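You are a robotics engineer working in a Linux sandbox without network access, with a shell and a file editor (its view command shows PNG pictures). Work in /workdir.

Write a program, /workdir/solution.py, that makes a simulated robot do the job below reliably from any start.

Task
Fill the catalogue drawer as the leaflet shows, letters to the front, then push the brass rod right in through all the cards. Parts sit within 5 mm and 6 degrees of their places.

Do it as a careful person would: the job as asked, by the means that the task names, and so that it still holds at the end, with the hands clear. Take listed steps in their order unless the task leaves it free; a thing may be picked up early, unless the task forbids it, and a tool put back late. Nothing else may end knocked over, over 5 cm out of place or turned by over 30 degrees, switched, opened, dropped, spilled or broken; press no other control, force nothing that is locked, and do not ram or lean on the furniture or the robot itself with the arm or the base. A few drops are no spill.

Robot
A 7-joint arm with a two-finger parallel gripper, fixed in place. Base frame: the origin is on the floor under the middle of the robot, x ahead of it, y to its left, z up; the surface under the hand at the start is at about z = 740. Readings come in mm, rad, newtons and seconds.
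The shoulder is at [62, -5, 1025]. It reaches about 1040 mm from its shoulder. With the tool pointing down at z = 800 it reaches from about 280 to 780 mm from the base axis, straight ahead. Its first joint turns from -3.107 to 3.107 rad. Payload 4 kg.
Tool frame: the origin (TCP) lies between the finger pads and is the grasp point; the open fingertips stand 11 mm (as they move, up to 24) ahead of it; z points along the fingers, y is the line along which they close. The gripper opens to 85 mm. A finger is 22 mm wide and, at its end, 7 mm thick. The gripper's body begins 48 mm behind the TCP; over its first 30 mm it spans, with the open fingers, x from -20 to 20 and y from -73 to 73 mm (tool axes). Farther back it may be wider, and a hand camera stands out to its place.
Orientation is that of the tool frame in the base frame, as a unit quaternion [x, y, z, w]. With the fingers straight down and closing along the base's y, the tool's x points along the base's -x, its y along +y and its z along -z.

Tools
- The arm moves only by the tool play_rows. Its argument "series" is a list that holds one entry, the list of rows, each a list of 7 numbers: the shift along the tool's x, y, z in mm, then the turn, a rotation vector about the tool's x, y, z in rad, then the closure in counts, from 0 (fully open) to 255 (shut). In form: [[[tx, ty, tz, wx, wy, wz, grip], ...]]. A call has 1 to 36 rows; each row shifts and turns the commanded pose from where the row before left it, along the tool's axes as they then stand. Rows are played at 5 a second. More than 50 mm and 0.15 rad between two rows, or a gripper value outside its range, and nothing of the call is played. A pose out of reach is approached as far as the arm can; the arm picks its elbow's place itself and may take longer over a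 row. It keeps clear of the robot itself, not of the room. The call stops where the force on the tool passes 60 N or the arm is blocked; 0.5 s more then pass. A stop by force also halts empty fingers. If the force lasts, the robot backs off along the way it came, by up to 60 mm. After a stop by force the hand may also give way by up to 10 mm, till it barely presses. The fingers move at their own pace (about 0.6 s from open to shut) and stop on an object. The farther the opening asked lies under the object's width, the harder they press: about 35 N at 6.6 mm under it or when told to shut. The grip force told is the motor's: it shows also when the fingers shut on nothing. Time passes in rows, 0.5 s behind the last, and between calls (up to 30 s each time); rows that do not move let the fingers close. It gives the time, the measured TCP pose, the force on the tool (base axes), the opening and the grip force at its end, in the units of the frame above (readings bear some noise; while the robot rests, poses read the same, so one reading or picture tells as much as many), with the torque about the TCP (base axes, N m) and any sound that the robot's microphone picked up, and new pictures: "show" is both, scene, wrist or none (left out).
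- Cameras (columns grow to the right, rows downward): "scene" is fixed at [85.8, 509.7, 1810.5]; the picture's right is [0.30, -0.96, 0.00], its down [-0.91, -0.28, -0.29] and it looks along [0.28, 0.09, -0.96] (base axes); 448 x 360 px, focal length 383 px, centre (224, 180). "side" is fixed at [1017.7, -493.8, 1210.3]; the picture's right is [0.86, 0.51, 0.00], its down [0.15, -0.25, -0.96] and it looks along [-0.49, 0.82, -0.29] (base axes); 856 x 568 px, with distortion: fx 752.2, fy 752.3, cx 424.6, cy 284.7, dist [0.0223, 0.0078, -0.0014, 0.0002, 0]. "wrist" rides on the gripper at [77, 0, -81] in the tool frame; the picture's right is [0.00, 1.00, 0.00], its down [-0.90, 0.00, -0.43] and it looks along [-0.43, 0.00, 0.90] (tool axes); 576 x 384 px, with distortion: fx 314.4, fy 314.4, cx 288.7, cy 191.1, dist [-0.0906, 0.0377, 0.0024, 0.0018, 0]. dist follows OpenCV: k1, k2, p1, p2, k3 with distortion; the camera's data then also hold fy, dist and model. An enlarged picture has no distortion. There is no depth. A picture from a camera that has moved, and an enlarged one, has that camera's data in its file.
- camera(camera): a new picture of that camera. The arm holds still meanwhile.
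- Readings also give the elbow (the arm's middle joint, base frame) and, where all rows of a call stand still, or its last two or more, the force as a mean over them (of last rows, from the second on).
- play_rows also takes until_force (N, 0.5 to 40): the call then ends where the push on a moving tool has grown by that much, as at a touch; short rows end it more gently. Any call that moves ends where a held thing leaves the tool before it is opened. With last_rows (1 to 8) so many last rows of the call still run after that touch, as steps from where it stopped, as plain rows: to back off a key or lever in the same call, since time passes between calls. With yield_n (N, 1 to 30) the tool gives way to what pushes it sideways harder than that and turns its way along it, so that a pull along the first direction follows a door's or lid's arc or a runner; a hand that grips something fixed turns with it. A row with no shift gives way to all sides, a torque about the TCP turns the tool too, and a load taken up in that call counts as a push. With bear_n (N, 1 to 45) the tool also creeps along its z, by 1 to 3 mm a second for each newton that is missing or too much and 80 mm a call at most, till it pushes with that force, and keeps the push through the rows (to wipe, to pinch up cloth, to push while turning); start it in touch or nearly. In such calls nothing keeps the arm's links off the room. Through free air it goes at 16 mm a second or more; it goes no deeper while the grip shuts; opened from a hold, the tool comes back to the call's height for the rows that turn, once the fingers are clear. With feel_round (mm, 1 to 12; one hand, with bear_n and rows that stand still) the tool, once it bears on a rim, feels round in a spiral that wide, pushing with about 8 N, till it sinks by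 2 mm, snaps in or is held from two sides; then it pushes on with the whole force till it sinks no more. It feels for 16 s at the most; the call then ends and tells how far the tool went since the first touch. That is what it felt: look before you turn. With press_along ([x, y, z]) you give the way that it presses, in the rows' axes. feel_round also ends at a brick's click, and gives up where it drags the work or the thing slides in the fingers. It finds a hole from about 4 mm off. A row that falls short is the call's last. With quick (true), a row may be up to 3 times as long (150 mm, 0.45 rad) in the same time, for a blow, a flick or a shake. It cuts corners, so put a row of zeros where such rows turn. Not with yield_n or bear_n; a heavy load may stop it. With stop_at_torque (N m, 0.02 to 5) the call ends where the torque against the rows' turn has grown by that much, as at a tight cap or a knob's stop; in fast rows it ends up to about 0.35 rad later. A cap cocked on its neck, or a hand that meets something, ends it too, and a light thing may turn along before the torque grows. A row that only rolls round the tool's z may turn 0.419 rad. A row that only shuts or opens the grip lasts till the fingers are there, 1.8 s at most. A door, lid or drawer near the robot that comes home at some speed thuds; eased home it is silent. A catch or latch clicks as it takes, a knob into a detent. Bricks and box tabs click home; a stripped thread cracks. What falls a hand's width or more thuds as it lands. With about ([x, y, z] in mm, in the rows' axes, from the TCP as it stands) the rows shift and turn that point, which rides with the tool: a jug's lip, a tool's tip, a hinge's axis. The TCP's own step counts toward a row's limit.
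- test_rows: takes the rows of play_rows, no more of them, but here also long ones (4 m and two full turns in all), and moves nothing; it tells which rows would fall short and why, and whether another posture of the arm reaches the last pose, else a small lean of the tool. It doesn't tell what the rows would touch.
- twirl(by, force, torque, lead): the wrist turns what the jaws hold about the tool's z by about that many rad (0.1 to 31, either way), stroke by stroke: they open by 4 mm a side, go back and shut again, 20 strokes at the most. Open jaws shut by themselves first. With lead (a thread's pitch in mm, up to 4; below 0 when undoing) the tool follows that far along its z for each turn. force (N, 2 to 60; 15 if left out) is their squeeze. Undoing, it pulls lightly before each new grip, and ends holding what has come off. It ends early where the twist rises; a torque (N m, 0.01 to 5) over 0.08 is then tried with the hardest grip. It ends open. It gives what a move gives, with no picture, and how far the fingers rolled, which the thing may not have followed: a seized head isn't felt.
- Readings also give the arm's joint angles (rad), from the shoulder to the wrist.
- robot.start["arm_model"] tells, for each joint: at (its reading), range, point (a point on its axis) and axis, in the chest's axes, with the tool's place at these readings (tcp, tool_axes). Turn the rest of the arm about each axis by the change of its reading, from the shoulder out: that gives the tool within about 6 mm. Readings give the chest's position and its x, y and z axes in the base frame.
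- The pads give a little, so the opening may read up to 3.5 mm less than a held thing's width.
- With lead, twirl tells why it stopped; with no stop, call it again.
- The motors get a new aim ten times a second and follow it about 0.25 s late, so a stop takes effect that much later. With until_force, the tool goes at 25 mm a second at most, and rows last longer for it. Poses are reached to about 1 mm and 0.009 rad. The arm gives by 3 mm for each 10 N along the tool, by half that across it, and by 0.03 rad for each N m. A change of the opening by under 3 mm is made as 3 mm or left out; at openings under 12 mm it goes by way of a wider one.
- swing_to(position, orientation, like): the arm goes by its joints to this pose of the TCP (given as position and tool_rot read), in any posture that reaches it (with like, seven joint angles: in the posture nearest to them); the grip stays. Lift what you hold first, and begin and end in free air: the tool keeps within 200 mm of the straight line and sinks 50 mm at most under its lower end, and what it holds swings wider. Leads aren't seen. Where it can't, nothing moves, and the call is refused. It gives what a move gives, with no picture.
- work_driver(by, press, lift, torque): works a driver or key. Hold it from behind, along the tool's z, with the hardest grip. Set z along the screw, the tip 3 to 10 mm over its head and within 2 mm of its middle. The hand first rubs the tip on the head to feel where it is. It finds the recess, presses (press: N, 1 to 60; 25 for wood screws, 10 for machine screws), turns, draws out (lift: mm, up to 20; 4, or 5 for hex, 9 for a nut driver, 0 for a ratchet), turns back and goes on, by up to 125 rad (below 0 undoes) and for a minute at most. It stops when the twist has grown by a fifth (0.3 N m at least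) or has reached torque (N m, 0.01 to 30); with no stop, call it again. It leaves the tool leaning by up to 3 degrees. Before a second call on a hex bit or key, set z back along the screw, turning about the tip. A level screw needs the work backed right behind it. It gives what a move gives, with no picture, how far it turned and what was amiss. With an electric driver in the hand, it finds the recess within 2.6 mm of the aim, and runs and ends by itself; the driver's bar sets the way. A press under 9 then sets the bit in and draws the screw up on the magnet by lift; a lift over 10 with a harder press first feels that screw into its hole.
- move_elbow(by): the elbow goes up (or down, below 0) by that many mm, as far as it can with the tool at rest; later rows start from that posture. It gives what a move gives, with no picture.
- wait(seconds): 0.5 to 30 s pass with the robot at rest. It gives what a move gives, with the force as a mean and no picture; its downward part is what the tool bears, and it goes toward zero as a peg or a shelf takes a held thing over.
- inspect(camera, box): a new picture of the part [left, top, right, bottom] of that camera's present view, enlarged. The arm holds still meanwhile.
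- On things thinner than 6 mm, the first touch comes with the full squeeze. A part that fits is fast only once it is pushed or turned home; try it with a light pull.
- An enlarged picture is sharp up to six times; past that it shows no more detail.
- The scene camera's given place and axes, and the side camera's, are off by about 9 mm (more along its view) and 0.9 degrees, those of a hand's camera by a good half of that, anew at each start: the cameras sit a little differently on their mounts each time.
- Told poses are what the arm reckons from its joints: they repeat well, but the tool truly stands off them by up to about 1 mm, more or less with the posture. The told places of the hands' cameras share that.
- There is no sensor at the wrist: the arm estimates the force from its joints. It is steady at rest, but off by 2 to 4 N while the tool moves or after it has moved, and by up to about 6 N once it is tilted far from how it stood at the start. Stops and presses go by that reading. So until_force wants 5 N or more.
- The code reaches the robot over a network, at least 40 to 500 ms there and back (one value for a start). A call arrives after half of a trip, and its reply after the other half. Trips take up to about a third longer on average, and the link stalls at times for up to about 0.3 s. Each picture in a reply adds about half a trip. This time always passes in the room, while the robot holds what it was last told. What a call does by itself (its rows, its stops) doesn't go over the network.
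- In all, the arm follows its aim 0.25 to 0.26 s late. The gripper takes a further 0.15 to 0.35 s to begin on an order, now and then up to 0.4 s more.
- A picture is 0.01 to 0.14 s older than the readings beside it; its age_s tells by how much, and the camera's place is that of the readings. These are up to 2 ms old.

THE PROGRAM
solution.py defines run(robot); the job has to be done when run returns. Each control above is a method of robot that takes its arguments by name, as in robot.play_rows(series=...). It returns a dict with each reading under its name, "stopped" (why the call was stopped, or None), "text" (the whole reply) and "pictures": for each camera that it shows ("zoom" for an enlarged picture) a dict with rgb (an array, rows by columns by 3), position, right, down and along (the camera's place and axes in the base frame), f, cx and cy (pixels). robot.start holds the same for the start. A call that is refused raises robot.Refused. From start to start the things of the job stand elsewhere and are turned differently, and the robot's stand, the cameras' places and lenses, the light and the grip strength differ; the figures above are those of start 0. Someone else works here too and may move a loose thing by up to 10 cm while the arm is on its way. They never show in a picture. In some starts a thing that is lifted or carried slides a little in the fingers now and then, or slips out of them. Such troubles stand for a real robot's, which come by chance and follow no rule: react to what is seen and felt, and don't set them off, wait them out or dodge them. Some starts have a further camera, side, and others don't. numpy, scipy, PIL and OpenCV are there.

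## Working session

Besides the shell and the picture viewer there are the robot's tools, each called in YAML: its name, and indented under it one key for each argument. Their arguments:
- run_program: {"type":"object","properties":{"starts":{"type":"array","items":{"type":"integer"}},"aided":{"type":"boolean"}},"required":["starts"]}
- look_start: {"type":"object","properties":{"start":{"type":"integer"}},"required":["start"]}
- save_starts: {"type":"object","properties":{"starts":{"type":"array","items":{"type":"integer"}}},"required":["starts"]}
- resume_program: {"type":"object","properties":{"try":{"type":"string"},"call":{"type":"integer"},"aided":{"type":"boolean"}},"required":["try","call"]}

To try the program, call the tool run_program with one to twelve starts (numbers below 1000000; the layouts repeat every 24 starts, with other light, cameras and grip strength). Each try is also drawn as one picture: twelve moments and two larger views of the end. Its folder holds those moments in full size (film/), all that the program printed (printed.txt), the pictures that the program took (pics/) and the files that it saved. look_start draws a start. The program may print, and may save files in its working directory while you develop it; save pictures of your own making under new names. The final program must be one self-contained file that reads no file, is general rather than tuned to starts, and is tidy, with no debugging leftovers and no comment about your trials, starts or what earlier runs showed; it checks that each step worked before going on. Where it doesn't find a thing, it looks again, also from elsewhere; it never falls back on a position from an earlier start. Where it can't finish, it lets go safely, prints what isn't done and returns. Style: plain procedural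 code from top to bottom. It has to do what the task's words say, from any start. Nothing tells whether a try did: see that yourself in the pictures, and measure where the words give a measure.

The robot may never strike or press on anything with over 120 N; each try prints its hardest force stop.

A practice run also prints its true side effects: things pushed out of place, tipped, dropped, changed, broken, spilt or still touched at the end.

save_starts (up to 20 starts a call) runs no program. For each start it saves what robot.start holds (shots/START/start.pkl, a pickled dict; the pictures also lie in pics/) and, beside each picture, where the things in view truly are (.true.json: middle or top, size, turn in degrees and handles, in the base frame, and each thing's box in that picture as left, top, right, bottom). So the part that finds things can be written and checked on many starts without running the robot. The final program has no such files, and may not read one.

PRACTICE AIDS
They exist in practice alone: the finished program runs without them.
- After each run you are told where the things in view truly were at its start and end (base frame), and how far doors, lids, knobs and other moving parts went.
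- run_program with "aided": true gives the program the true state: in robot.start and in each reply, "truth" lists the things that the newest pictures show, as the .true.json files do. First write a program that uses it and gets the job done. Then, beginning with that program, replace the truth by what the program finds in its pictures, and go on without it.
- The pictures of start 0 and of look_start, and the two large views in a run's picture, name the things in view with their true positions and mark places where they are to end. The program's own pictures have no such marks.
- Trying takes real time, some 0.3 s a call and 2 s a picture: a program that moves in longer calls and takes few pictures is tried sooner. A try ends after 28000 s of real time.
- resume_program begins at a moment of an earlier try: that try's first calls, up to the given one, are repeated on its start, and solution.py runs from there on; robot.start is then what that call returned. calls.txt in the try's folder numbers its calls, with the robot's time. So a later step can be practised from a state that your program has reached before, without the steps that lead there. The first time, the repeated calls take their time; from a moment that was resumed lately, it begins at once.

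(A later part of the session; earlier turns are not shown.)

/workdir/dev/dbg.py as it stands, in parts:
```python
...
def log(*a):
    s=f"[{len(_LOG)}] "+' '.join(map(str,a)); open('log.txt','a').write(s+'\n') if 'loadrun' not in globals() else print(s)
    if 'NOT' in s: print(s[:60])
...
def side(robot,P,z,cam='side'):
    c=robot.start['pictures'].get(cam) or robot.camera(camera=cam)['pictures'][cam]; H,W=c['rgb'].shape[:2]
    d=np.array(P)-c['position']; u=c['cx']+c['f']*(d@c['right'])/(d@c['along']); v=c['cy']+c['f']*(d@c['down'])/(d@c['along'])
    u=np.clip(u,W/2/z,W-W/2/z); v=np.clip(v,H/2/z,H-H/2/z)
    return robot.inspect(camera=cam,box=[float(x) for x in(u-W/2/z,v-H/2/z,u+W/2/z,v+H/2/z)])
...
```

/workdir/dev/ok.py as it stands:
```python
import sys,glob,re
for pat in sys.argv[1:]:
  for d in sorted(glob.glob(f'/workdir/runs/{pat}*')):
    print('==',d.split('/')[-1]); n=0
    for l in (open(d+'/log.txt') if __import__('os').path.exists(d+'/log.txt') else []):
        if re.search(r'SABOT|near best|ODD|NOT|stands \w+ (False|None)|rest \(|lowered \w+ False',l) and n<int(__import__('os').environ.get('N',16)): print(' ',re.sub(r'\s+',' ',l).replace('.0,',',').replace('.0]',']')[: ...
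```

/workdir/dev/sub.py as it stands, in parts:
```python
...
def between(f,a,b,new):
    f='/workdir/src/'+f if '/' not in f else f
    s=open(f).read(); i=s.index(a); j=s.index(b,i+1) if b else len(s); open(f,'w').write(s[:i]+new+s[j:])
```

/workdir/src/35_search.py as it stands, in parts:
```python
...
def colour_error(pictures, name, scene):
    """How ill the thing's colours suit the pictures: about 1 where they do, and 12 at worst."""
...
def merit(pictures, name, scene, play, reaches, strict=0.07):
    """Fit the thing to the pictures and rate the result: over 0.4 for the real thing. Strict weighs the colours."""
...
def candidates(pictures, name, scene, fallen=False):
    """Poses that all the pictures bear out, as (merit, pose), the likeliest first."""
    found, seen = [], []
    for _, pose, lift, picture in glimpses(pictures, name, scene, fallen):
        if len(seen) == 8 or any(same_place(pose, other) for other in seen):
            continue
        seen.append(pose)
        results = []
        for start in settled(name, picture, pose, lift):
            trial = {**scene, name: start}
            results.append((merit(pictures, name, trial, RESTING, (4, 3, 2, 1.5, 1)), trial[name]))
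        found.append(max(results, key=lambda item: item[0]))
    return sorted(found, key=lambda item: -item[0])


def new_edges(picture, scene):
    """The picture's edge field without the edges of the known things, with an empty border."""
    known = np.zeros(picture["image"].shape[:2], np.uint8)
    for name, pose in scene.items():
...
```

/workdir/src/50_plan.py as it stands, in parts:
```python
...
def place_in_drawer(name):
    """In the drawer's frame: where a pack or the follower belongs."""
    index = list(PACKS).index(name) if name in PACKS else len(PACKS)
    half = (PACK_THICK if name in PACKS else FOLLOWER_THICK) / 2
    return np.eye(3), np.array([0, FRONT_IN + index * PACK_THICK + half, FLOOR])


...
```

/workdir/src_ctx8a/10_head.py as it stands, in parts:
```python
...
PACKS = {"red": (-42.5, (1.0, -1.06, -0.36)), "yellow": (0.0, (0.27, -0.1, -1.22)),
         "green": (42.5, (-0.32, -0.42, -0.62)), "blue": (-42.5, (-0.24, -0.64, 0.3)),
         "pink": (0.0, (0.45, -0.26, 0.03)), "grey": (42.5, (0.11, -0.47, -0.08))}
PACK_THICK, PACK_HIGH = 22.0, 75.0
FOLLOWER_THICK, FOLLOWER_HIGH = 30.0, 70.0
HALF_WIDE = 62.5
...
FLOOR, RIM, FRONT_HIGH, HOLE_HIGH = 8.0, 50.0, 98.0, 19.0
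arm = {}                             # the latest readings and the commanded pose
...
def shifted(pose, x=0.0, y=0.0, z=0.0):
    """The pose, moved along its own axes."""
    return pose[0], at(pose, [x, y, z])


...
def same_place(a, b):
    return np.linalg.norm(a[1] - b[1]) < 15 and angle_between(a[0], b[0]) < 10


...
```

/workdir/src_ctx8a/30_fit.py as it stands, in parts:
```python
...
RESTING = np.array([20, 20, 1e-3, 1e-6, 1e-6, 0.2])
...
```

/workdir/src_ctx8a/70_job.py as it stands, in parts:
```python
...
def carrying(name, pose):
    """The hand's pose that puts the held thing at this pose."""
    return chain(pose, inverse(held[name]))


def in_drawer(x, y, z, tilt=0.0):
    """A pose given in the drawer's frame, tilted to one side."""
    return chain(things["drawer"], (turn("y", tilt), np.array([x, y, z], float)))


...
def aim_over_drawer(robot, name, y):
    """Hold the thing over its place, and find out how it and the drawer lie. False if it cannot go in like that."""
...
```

```bash
cd /workdir; export OMP_NUM_THREADS=1; cat > /tmp/e.py <<'E'
from dev.sub import *
sub('35_search.py','''    """Poses that all the pictures bear out, as (merit, pose), the likeliest first."""
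    found, seen = [], []
''','''    """Poses that all the pictures bear out, as (merit, pose), the likeliest first.

    A pack is also tried in the board's slots next to the known ones, since a pale pack may show few edges.
    """
    found, seen = [], []
''')
sub('35_search.py','''        found.append(max(results, key=lambda item: item[0]))
''','''        found.append(max(results, key=lambda item: item[0]))
    packs = [pose for other, pose in scene.items() if other in PACKS and name in PACKS]
    for slot in (shifted(pose, y=y) for pose in packs for y in (-SLOT_PITCH, SLOT_PITCH)):
        trial = {**scene, name: slot}
        if not any(same_place(slot, pose) for pose in packs) and colour_error(pictures, name, trial) < 5:
            found.append((merit(pictures, name, trial, RESTING, (3, 2, 1.5, 1)), trial[name]))
''')
sub('10_head.py','PACK_THICK, PACK_HIGH = 22.0, 75.0','PACK_THICK, PACK_HIGH, SLOT_PITCH = 22.0, 75.0, 75.0')
E
PYTHONPATH=. python /tmp/e.py; timeout 570 python dev/t38.py; sed -n '/^\[49\]/,/^\[62\]/p' runs/037_start112/log.txt | cut -c1-190 | sed 's/the force on the tool changed.*as the tool got/TOUCH/' | head -30
```

```text
117 [1.2, 1.2, 1.2] mean 171 0.61/0.16 0.60/0.16 0.64/0.16 0.61/0.25 0.48/0.42 0.61/0.31 0.80/0.53 free 0.86 diff 0.22
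t94 [1.55, 1.55, 1.55] mean 162 0.60/0.29 0.71/0.30 0.65/0.33 0.59/0.33 0.43/0.47 0.64/0.48 0.80/0.29 free 0.94 diff 0.28
101 [1.6, 1.5, 1.35] mean 153 0.78/0.25 0.63/0.31 0.76/0.35 0.74/0.29 0.63/0.52 0.76/0.49 0.83/0.24 free 1.14 diff 0.15
103 [0.7, 0.7, 0.7] mean 48 0.76/0.32 0.85/0.41 0.80/0.33 0.77/0.45 0.83/0.50 0.79/0.44 0.88/0.32 free 1.00 diff 0.00
t95 [1.1, 1, 0.88] mean 98 0.75/0.27 0.72/0.36 0.74/0.36 0.77/0.31 0.79/0.48 0.72/0.41 0.81/0.31 free 1.06 diff 0.06
t98 [0.9, 1, 1.12] mean 86 0.65/0.23 0.59/0.34 0.63/0.30 0.66/0.49 0.60/0.40 0.70/0.41 0.81/0.35 free 1.00 diff 0.00
110 [1, 1.08, 1] mean 82 0.70/0.21 0.58/0.28 0.66/0.36 0.68/0.35 0.66/0.38 0.74/0.47 0.65/0.35 free 1.00 diff 0.00
112 [1, 0.92, 1] mean 102 0.65/0.27 0.65/0.27 0.80/0.33 0.69/0.24 0.67/0.59 0.75/0.34 0.86/0.25 free 1.03 diff 0.03
[49]   there follower [0.84, 0.84] (0.96, 87, 12.0) ([-0.3, 0.2, 0.0], [-0.0, -0.0, -0.1])
[49]   took follower 21.7 ([1.5, 0.3, -1.2], [-0.1, 0.2, -0.2])
[50]   there drawer [0.79, 0.79] (0.84, 175, 5.2) ([0.5, -0.2, 0.0], [-0.0, 0.0, -0.2])
[50]   in hand follower 0.73 ([-1.7, -1.5, -5.1], [-0.6, 0.7, 0.1])
[50]    move short stopped in row 18: TOUCH ([1.2, -4.3, -18.6], 
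[51]   in hand follower 0.71 ([1.1, 0.0, -0.2], [0.1, -0.1, 0.0])
[51]   lowered follower False ([-1.2, 67.0, 48.0], [0.1, 5.2, 0.0]) [-0.9, 0.9, -1.3]
[52]   there drawer [0.8, 0.8] (0.85, 182, 3.5) ([0.0, -0.0, -0.0], [0.0, 0.0, 0.1])
[52]   in hand follower 0.69 ([0.7, 1.3, 0.4], [0.3, 0.4, 1.0])
[52]    move short stopped in row 18: TOUCH ([0.3, -3.7, -19.9], 
[53]   in hand follower 0.75 ([0.7, 0.0, -0.2], [0.0, -0.0, -0.1])
[53]   lowered follower False ([-0.8, 67.6, 48.7], [-0.1, 5.2, -0.0]) [0.5, 0.8, 0.0]
[54]   there drawer [0.88, 0.88] (0.93, 197, 2.9) ([0.3, -0.1, -0.0], [0.0, 0.0, -0.1])
[54]   in hand follower 0.78 ([0.0, 0.1, -0.0], [0.0, 0.0, -0.0])
[54]    move short stopped in row 20: TOUCH ([3.4, -2.2, -14.0], 
[55]   in hand follower 0.64 ([1.7, 0.5, -0.3], [0.1, -0.3, -0.1])
[55]   lowered follower False ([-2.6, 67.2, 44.1], [0.0, 3.7, -0.0]) [1.6, 0.9, -1.6]
[56]   in hand follower 0.61 ([-2.5, 2.7, -2.0], [0.6, 2.3, -0.6])
[56]   set down follower [432.5, 570.4, 853.3] 486.3
[56]   grip follower cost 0.1 0.1 0.1 open 45.0 lean 5.0 rest None
[57]   there follower [0.81, 0.81] (0.9, 102, 0.4) ([5.7, 1.1, -0.0], [0.0, -0.0, -0.4])
[58]   there follower [0.79, 0.79] (0.89, 99, 0.2) ([0.3, -0.2, -0.0], [0.0, -0.0, 0.1])
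[58]   took follower 21.7 ([0.0, 0.1, 0.3], [0.1, -0.1, -0.0])
[59]   there drawer [0.67, 0.67] (0.73, 138, 12.0) ([-0.0, 0.2, -0.0], [-0.0, 0.0, -0.0])
[59]   in hand follower 0.7 ([-5.1, -4.9, -1.4], [-2.2, 2.6, -2.9])
[60]   in hand follower 0.8 ([0.3, -0.2, -0.2], [0.0, 0.0, -0.1])
[60]   lowered follower True ([0.4, 67.4, 30.0], [0.1, -0.0, -0.0]) [1.1, 0.1, -1.1]
[61]   there drawer [0.69, 0.69] (0.77, 111, 12.0) ([-0.4, -0.1, 0.0], [-0.0, 0.0, 0.1])
[61]   there follower [0.71, 0.69] (0.82, 66, 0.1) ([0.4, 0.2, -0.0], [0.0, -0.0, -0.0])
[61]   stands follower True ([0.4, 0.5, -0.0], [0.0, -0.0, -0.0])
```

```bash
cd /workdir; cat > /tmp/e.py <<'E'
from dev.sub import *
between('70_job.py','''    """Lower the held thing into the drawer, one corner first''','''        way = [carrying(name, pose) for pose in way]''','''    """Lower the held thing into the drawer, one corner first, and let go. True if it went in.

    Where it catches on the rim, the other corner leads, with a wider sweep to the side.
    """
    place = place_in_drawer(name)[1][1]
    high, low = (place + 8, place + 0.3) if name == "follower" else (place + (18 if stowed else 36),) * 2
    for sweep in (1.0, -1.4, 1.8):
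        sweep = globals().get('SWEEP', lambda s: s)(sweep)  #dbg
        if not aim_over_drawer(robot, name, high):
            break
        tilt, dip = 5.0 * np.sign(sweep), HALF_WIDE * np.sin(np.radians(5.0))
        away, close = -1.5 * sweep, 1.2 * sweep
        way = [in_drawer(away, high, FLOOR + PACK_HIGH + 14, tilt), in_drawer(away, high, RIM + dip + 14, tilt),
               in_drawer(away, low, RIM + dip + 4, tilt), in_drawer(away, low, RIM + dip - 4, tilt),
               in_drawer(close, low, RIM - dip + 3, tilt), in_drawer(sweep, low, RIM - dip - 3, tilt),
               in_drawer(0, low + 0.5, RIM - 20)]
''')
E
PYTHONPATH=. python /tmp/e.py; cat > dev/sw.py <<'E'
_k=[0]
def SWEEP(s):
    if s!=1.0: return 1.0
    _k[0]+=1; v=(-1.4,1.8)[(_k[0]+int(arm['focal']*10))%2]; log('ODD sweep',v); return v
E
./mk dev/dbg.py dev/sw.py; cp -r src src_ctx8b
```

```text
(no output)
```

run_program:
  starts: [107,111,112,117]

```text
start 107: the program ran to its end; ended at 1486 s after 646 calls; force stops 0; side effects: none; picture: runs/038_start107/film.png
truly, at the start (base frame, mm): catalogue drawer middle [486.0, 577.0, 789.0], turned -49.0 degrees; red card pack middle [523.0, 325.0, 797.0], turned -36.0 degrees; yellow card pack middle [176.0, 591.0, 797.0], turned -46.0 degrees; green card pack middle [567.0, 386.0, 797.0], turned -36.0 degrees; blue card pack middle [284.0, 696.0, 797.0], turned -46.0 degrees; pink card pack middle [479.0, 264.0, 797.0], turned -36.0 degrees; grey card pack middle [230.0, 643.0, 797.0], turned -46.0 degrees; follower block middle [45.0, 791.0, 755.0], turned 26.0 degrees; brass rod middle [649.0, 284.0, 768.0], turned -36.0 degrees; card and rod board middle [556.0, 302.0, 756.0], turned -36.0 degrees
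truly, at the end (base frame, mm): catalogue drawer middle [395.0, 445.0, 789.0], turned -44.0 degrees; red card pack middle [345.0, 396.0, 793.0], turned -44.0 degrees; yellow card pack middle [361.0, 412.0, 793.0], turned -44.0 degrees; green card pack middle [378.0, 429.0, 793.0], turned -44.0 degrees; blue card pack middle [393.0, 445.0, 793.0], turned -44.0 degrees; pink card pack middle [409.0, 460.0, 793.0], turned -44.0 degrees; grey card pack middle [424.0, 476.0, 793.0], turned -44.0 degrees; follower block middle [443.0, 494.0, 798.0], turned -45.0 degrees; brass rod middle [384.0, 435.0, 758.0], turned -44.0 degrees; card and rod board middle [556.0, 302.0, 756.0], turned -36.0 degrees; card board middle [204.0, 690.0, 755.0], turned -41.0 degrees
The drawer is filled and the rod is home.

start 111: the program ran to its end; ended at 829 s after 371 calls; force stops 0; side effects: none; picture: runs/038_start111/film.png
truly, at the start (base frame, mm): catalogue drawer middle [341.0, 584.0, 789.0], turned -49.0 degrees; red card pack middle [396.0, 337.0, 797.0], turned -45.0 degrees; yellow card pack middle [27.0, 576.0, 797.0], turned -40.0 degrees; green card pack middle [449.0, 390.0, 797.0], turned -45.0 degrees; blue card pack middle [124.0, 691.0, 797.0], turned -40.0 degrees; pink card pack middle [343.0, 284.0, 797.0], turned -45.0 degrees; grey card pack middle [75.0, 634.0, 797.0], turned -40.0 degrees; follower block middle [-22.0, 749.0, 802.0], turned -77.0 degrees; brass rod middle [513.0, 276.0, 768.0], turned -45.0 degrees
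truly, at the end (base frame, mm): catalogue drawer middle [310.0, 585.0, 789.0], turned -39.0 degrees; red card pack middle [266.0, 531.0, 793.0], turned -39.0 degrees; yellow card pack middle [281.0, 548.0, 793.0], turned -39.0 degrees; green card pack middle [294.0, 566.0, 793.0], turned -38.0 degrees; blue card pack middle [309.0, 583.0, 793.0], turned -38.0 degrees; pink card pack middle [321.0, 601.0, 793.0], turned -38.0 degrees; grey card pack middle [336.0, 618.0, 793.0], turned -38.0 degrees; follower block middle [352.0, 639.0, 798.0], turned 142.0 degrees; brass rod middle [301.0, 574.0, 758.0], turned -39.0 degrees; card board middle [45.0, 659.0, 755.0], turned -40.0 degrees; card and rod board middle [424.0, 308.0, 756.0], turned -45.0 degrees; catalogue leaflet middle [586.0, 648.0, 873.0], turned -46.0 degrees
The drawer is filled and the rod is home.

start 112: the program ran to its end; ended at 637 s after 345 calls; force stops 0; side effects: none; picture: runs/038_start112/film.png
truly, at the start (base frame, mm): catalogue drawer middle [379.0, 581.0, 789.0], turned -43.0 degrees; red card pack middle [469.0, 336.0, 797.0], turned -46.0 degrees; yellow card pack middle [99.0, 599.0, 797.0], turned -47.0 degrees; green card pack middle [523.0, 388.0, 797.0], turned -46.0 degrees; blue card pack middle [210.0, 701.0, 797.0], turned -47.0 degrees; pink card pack middle [414.0, 284.0, 797.0], turned -46.0 degrees; grey card pack middle [154.0, 650.0, 797.0], turned -47.0 degrees; follower block middle [123.0, 813.0, 802.0], turned -108.0 degrees; brass rod middle [585.0, 273.0, 768.0], turned -46.0 degrees; card board middle [127.0, 680.0, 755.0], turned -47.0 degrees
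truly, at the end (base frame, mm): catalogue drawer middle [411.0, 594.0, 789.0], turned -43.0 degrees; red card pack middle [363.0, 544.0, 793.0], turned -43.0 degrees; yellow card pack middle [379.0, 559.0, 793.0], turned -43.0 degrees; green card pack middle [394.0, 577.0, 793.0], turned -43.0 degrees; blue card pack middle [410.0, 592.0, 793.0], turned -43.0 degrees; pink card pack middle [424.0, 609.0, 793.0], turned -43.0 degrees; grey card pack middle [439.0, 624.0, 793.0], turned -43.0 degrees; follower block middle [458.0, 643.0, 798.0], turned -43.0 degrees; brass rod middle [401.0, 584.0, 758.0], turned -43.0 degrees; card and rod board middle [497.0, 307.0, 756.0], turned -46.0 degrees; card board middle [127.0, 680.0, 755.0], turned -47.0 degrees; catalogue leaflet middle [609.0, 758.0, 873.0], turned -61.0 degrees
The drawer is filled and the rod is home.

start 117: the program ran to its end; ended at 916 s after 395 calls; force stops 0; side effects: none; picture: runs/038_start117/film.png
truly, at the start (base frame, mm): catalogue drawer middle [336.0, 580.0, 789.0], turned -58.0 degrees; red card pack middle [395.0, 328.0, 797.0], turned -44.0 degrees; yellow card pack middle [33.0, 581.0, 797.0], turned -45.0 degrees; green card pack middle [447.0, 382.0, 797.0], turned -44.0 degrees; blue card pack middle [138.0, 688.0, 797.0], turned -45.0 degrees; pink card pack middle [342.0, 274.0, 797.0], turned -44.0 degrees; grey card pack middle [86.0, 634.0, 797.0], turned -45.0 degrees; follower block middle [-10.0, 734.0, 767.0], turned 45.0 degrees; brass rod middle [513.0, 269.0, 768.0], turned -44.0 degrees; card board middle [57.0, 662.0, 755.0], turned -45.0 degrees
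truly, at the end (base frame, mm): catalogue drawer middle [353.0, 601.0, 789.0], turned -42.0 degrees; red card pack middle [306.0, 550.0, 793.0], turned -42.0 degrees; yellow card pack middle [321.0, 566.0, 793.0], turned -42.0 degrees; green card pack middle [335.0, 583.0, 793.0], turned -42.0 degrees; blue card pack middle [352.0, 598.0, 793.0], turned -42.0 degrees; pink card pack middle [365.0, 615.0, 793.0], turned -42.0 degrees; grey card pack middle [382.0, 630.0, 793.0], turned -43.0 degrees; follower block middle [400.0, 651.0, 798.0], turned 137.0 degrees; brass rod middle [343.0, 591.0, 758.0], turned -42.0 degrees; card and rod board middle [424.0, 300.0, 756.0], turned -44.0 degrees; card board middle [57.0, 662.0, 755.0], turned -45.0 degrees; catalogue leaflet middle [553.0, 737.0, 873.0], turned -52.0 degrees
The drawer is filled and the rod is home.
```

```bash
cd /workdir; for d in runs/038*; do echo $d; grep -h "sweep\|lowered\|NOT\|dropped" $d/log.txt | awk '/sweep/{s=$4; next} /lowered/{printf "%s:%s:%s ", s,$3,$4; next}{print}'; echo; done; grep -h "stock\|calib" runs/038_start117/log.txt | cut -c1-70
```

```text
runs/038_start107
1.8:red:True [19] ODD dropped yellow [271.9, 513.8, 955.0] 195.6
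1.8:yellow:True -1.4:green:True 1.8:blue:True -1.4:pink:True 1.8:grey:True [80] ODD dropped follower [412.2, 646.4, 1024.5] 938.0
-1.4:follower:True 
runs/038_start111
1.8:red:True -1.4:yellow:True 1.8:green:True -1.4:blue:True 1.8:pink:True 1.8:pink:True -1.4:grey:True 1.8:follower:True 
runs/038_start112
1.8:red:True -1.4:yellow:True 1.8:green:True -1.4:blue:True 1.8:pink:True -1.4:grey:True 1.8:follower:True 
runs/038_start117
1.8:red:True -1.4:yellow:True 1.8:green:True -1.4:blue:True 1.8:pink:True -1.4:grey:True 1.8:follower:True 
[8] calibrated [-12.0, -2.3, -6.7] [-3.3, -0.3, 1.0] 8 0.91
[8]  stock red [(0.69, [395.0, 327.0, 752.0], -44.0), (0.09, [396.0, 3
[8]  stock yellow [(0.53, [34.0, 580.0, 752.0], -45.0), (0.17, [34.0, 
[8]  stock green [(0.64, [448.0, 381.0, 752.0], -44.0), (0.63, [448.0,
[8]  stock blue [(0.7, [139.0, 687.0, 752.0], -45.0), (0.25, [87.0, 63
[8]  stock pink [(0.64, [343.0, 273.0, 752.0], -44.0), (0.64, [343.0, 
[8]  stock grey [(0.66, [87.0, 633.0, 752.0], -45.0), (0.66, [87.0, 63
[8]  stock follower [(0.77, [-45.0, 768.0, 767.0], -135.0), (0.55, [4.
```

```bash
cd /workdir; N=40 python dev/ok.py 038_start107 | cut -c1-170; grep -n "pink" runs/038_start111/log.txt | cut -c1-170 | sed -n 3,30p
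```

```text
== 038_start107
  [13] ODD sweep 1.8 
  [19] ODD sweep -1.4 
  [19] ODD dropped yellow [271.9, 513.8, 955] 195.6 
  [22] near best yellow 0.73 ([213, 534, 768], [-0.29, -0.92, 0.26]) 
  [22] ODD shove yellow 40.286113069539184 ([180, 616, 805], [0, 0, -1], [70, -67, 0]) 
  [25] near best yellow 0.66 ([248, 499, 763], [-0, -1, -0]) 
  [25] ODD shove yellow 2.2806895052873513 ([210, 591, 779], [0, 0, -1], [45, -46, 0]) 
  [28] near best yellow 0.68 ([248, 499, 758], [-0.13, -0.99, 0.01]) 
  [28] ODD shove yellow 29.03549622168976 ([227, 478, 775], [0, 0, -1], [45, 45, 0]) 
  [31] near best yellow 0.61 ([283, 529, 757], [-0.11, -0.99, 0.05]) 
  [31] ODD shove yellow 11.661894998183046 ([334, 635, 781], [0, 0, -1], [-33, -68, 0]) 
  [34] near best yellow 0.61 ([240, 481, 758], [-0.11, -0.99, 0.04]) 
  [34] grip yellow cost 3.0 20.2 inf open 85.0 lean 23.8 rest ([417, 615, 802], [0.7, -0.7, 0]) 
  [37] grip yellow cost 2.5 7.0 inf open 50.0 lean 45.0 rest ([417, 615, 740], [0, 0, 1]) 
  [42] ODD sweep 1.8 
  [48] ODD sweep -1.4 
  [54] ODD sweep 1.8 
  [60] ODD sweep -1.4 
  [66] ODD sweep 1.8 
  [78] near best follower 0.81 ([66, 748, 755], [-0, -1, -0]) 
  [78] grip follower cost 7.9 22.1 inf open 85.0 lean 35.0 rest ([412, 686, 802], [0.5, -0.9, 0]) 
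  [80] ODD dropped follower [412.2, 646.4, 1024.5] 938.0 
  [83] near best follower 0.39 ([238, 643, 755], [-0, 1, -0]) 
  [91] near best follower 0.33 ([188, 587, 753], [0, -1, 0.03]) 
  [94] near best follower 0.82 ([65, 748, 755], [-0, -1, 0]) 
  [94] grip follower cost 8.1 22.7 inf open 85.0 lean 35.0 rest ([481, 646, 802], [0.3, -1, 0]) 
  [97] grip follower cost 2.7 18.0 inf open 85.0 lean 35.0 rest ([794, 238, 802], [-0.7, -0.7, 0]) 
  [100] grip follower cost 2.3 7.1 inf open 58.0 lean 45.0 rest ([709, 210, 740], [0, 0, 1]) 
  [103] grip follower cost 2.3 7.3 inf open 58.0 lean 45.0 rest ([698, 135, 740], [0, 0, 1]) 
  [108] ODD sweep -1.4 
  [120] near best rod 0.6 ([649, 285, 768], [0, 0, 1]) 
89:[43]   grip pink cost 0.0 0.0 0.0 open 50.0 lean 0.0 rest None
90:[44]   there pink [0.71, 0.71] (0.8, 90, 0.8) ([-0.4, 0.5, 0.0], [-0.0, -0.0, 0.1])
91:[45]   there pink [0.7, 0.7] (0.8, 81, 0.4) ([-0.1, 0.1, -0.0], [-0.0, -0.0, 0.1])
92:[45]   took pink 21.7 ([-0.0, 0.4, 0.1], [0.1, 0.1, 0.4])
95:[46]   in hand pink 0.79 ([-0.4, -0.6, 0.1], [0.0, -0.0, 0.1])
96:[47]   in hand pink 0.77 ([0.1, -0.1, 0.1], [0.0, -0.0, 0.0])
97:[47]   lowered pink True ([0.4, 37.1, 29.5], [0.2, -0.1, 0.1]) [-0.8, 2.3, 0.7]
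99:[48]   in hand pink 0.65 ([0.3, 0.2, -7.4], [-0.0, -0.3, 0.0])
100:[48]   lowered pink True ([0.6, 37.5, 7.9], [0.2, -0.4, 0.1]) [-1.9, 2.6, 3.1]
102:[49]   there pink [0.82, 0.82] (0.88, 166, 1.0) ([-1.0, -0.9, -0.0], [0.0, -0.0, 0.1])
103:[49]   stands pink True ([-1.0, 17.1, -0.0], [0.0, -0.0, 0.1])
105:[50]   there pink [0.85, 0.84] (0.9, 163, 1.0) ([-1.2, -0.3, -0.0], [-0.0, -0.0, 0.0])
106:[50]   stands pink True ([-1.2, -0.3, -0.0], [-0.0, -0.0, 0.0])
```

```bash
cd /workdir && ./mk && wc solution.py && awk 'length>120' solution.py | head; grep -n "log(\|#dbg\|SWEEP\|truth\|open(" solution.py | head -20
```

```text
 1951 12288 95491 solution.py
251:def in_the_open(pose):
562:    logs = np.log(image + 14)
606:    logs = np.log(colours + 4.0)
644:    level = 0 if cut.all() else np.median((np.log(colours + 4.0) - logs)[~cut])
```

```bash
cd /workdir; cat mk; ls src
```

```text
#!/bin/bash
cd /workdir
if [ $# -eq 0 ]; then cat src/*.py | grep -v '#dbg$' > solution.py; else cat src/*.py "$@" > solution.py; fi
python -m py_compile solution.py
10_head.py
20_move.py
25_shapes.py
30_fit.py
35_search.py
40_table.py
50_plan.py
60_look.py
70_job.py
```

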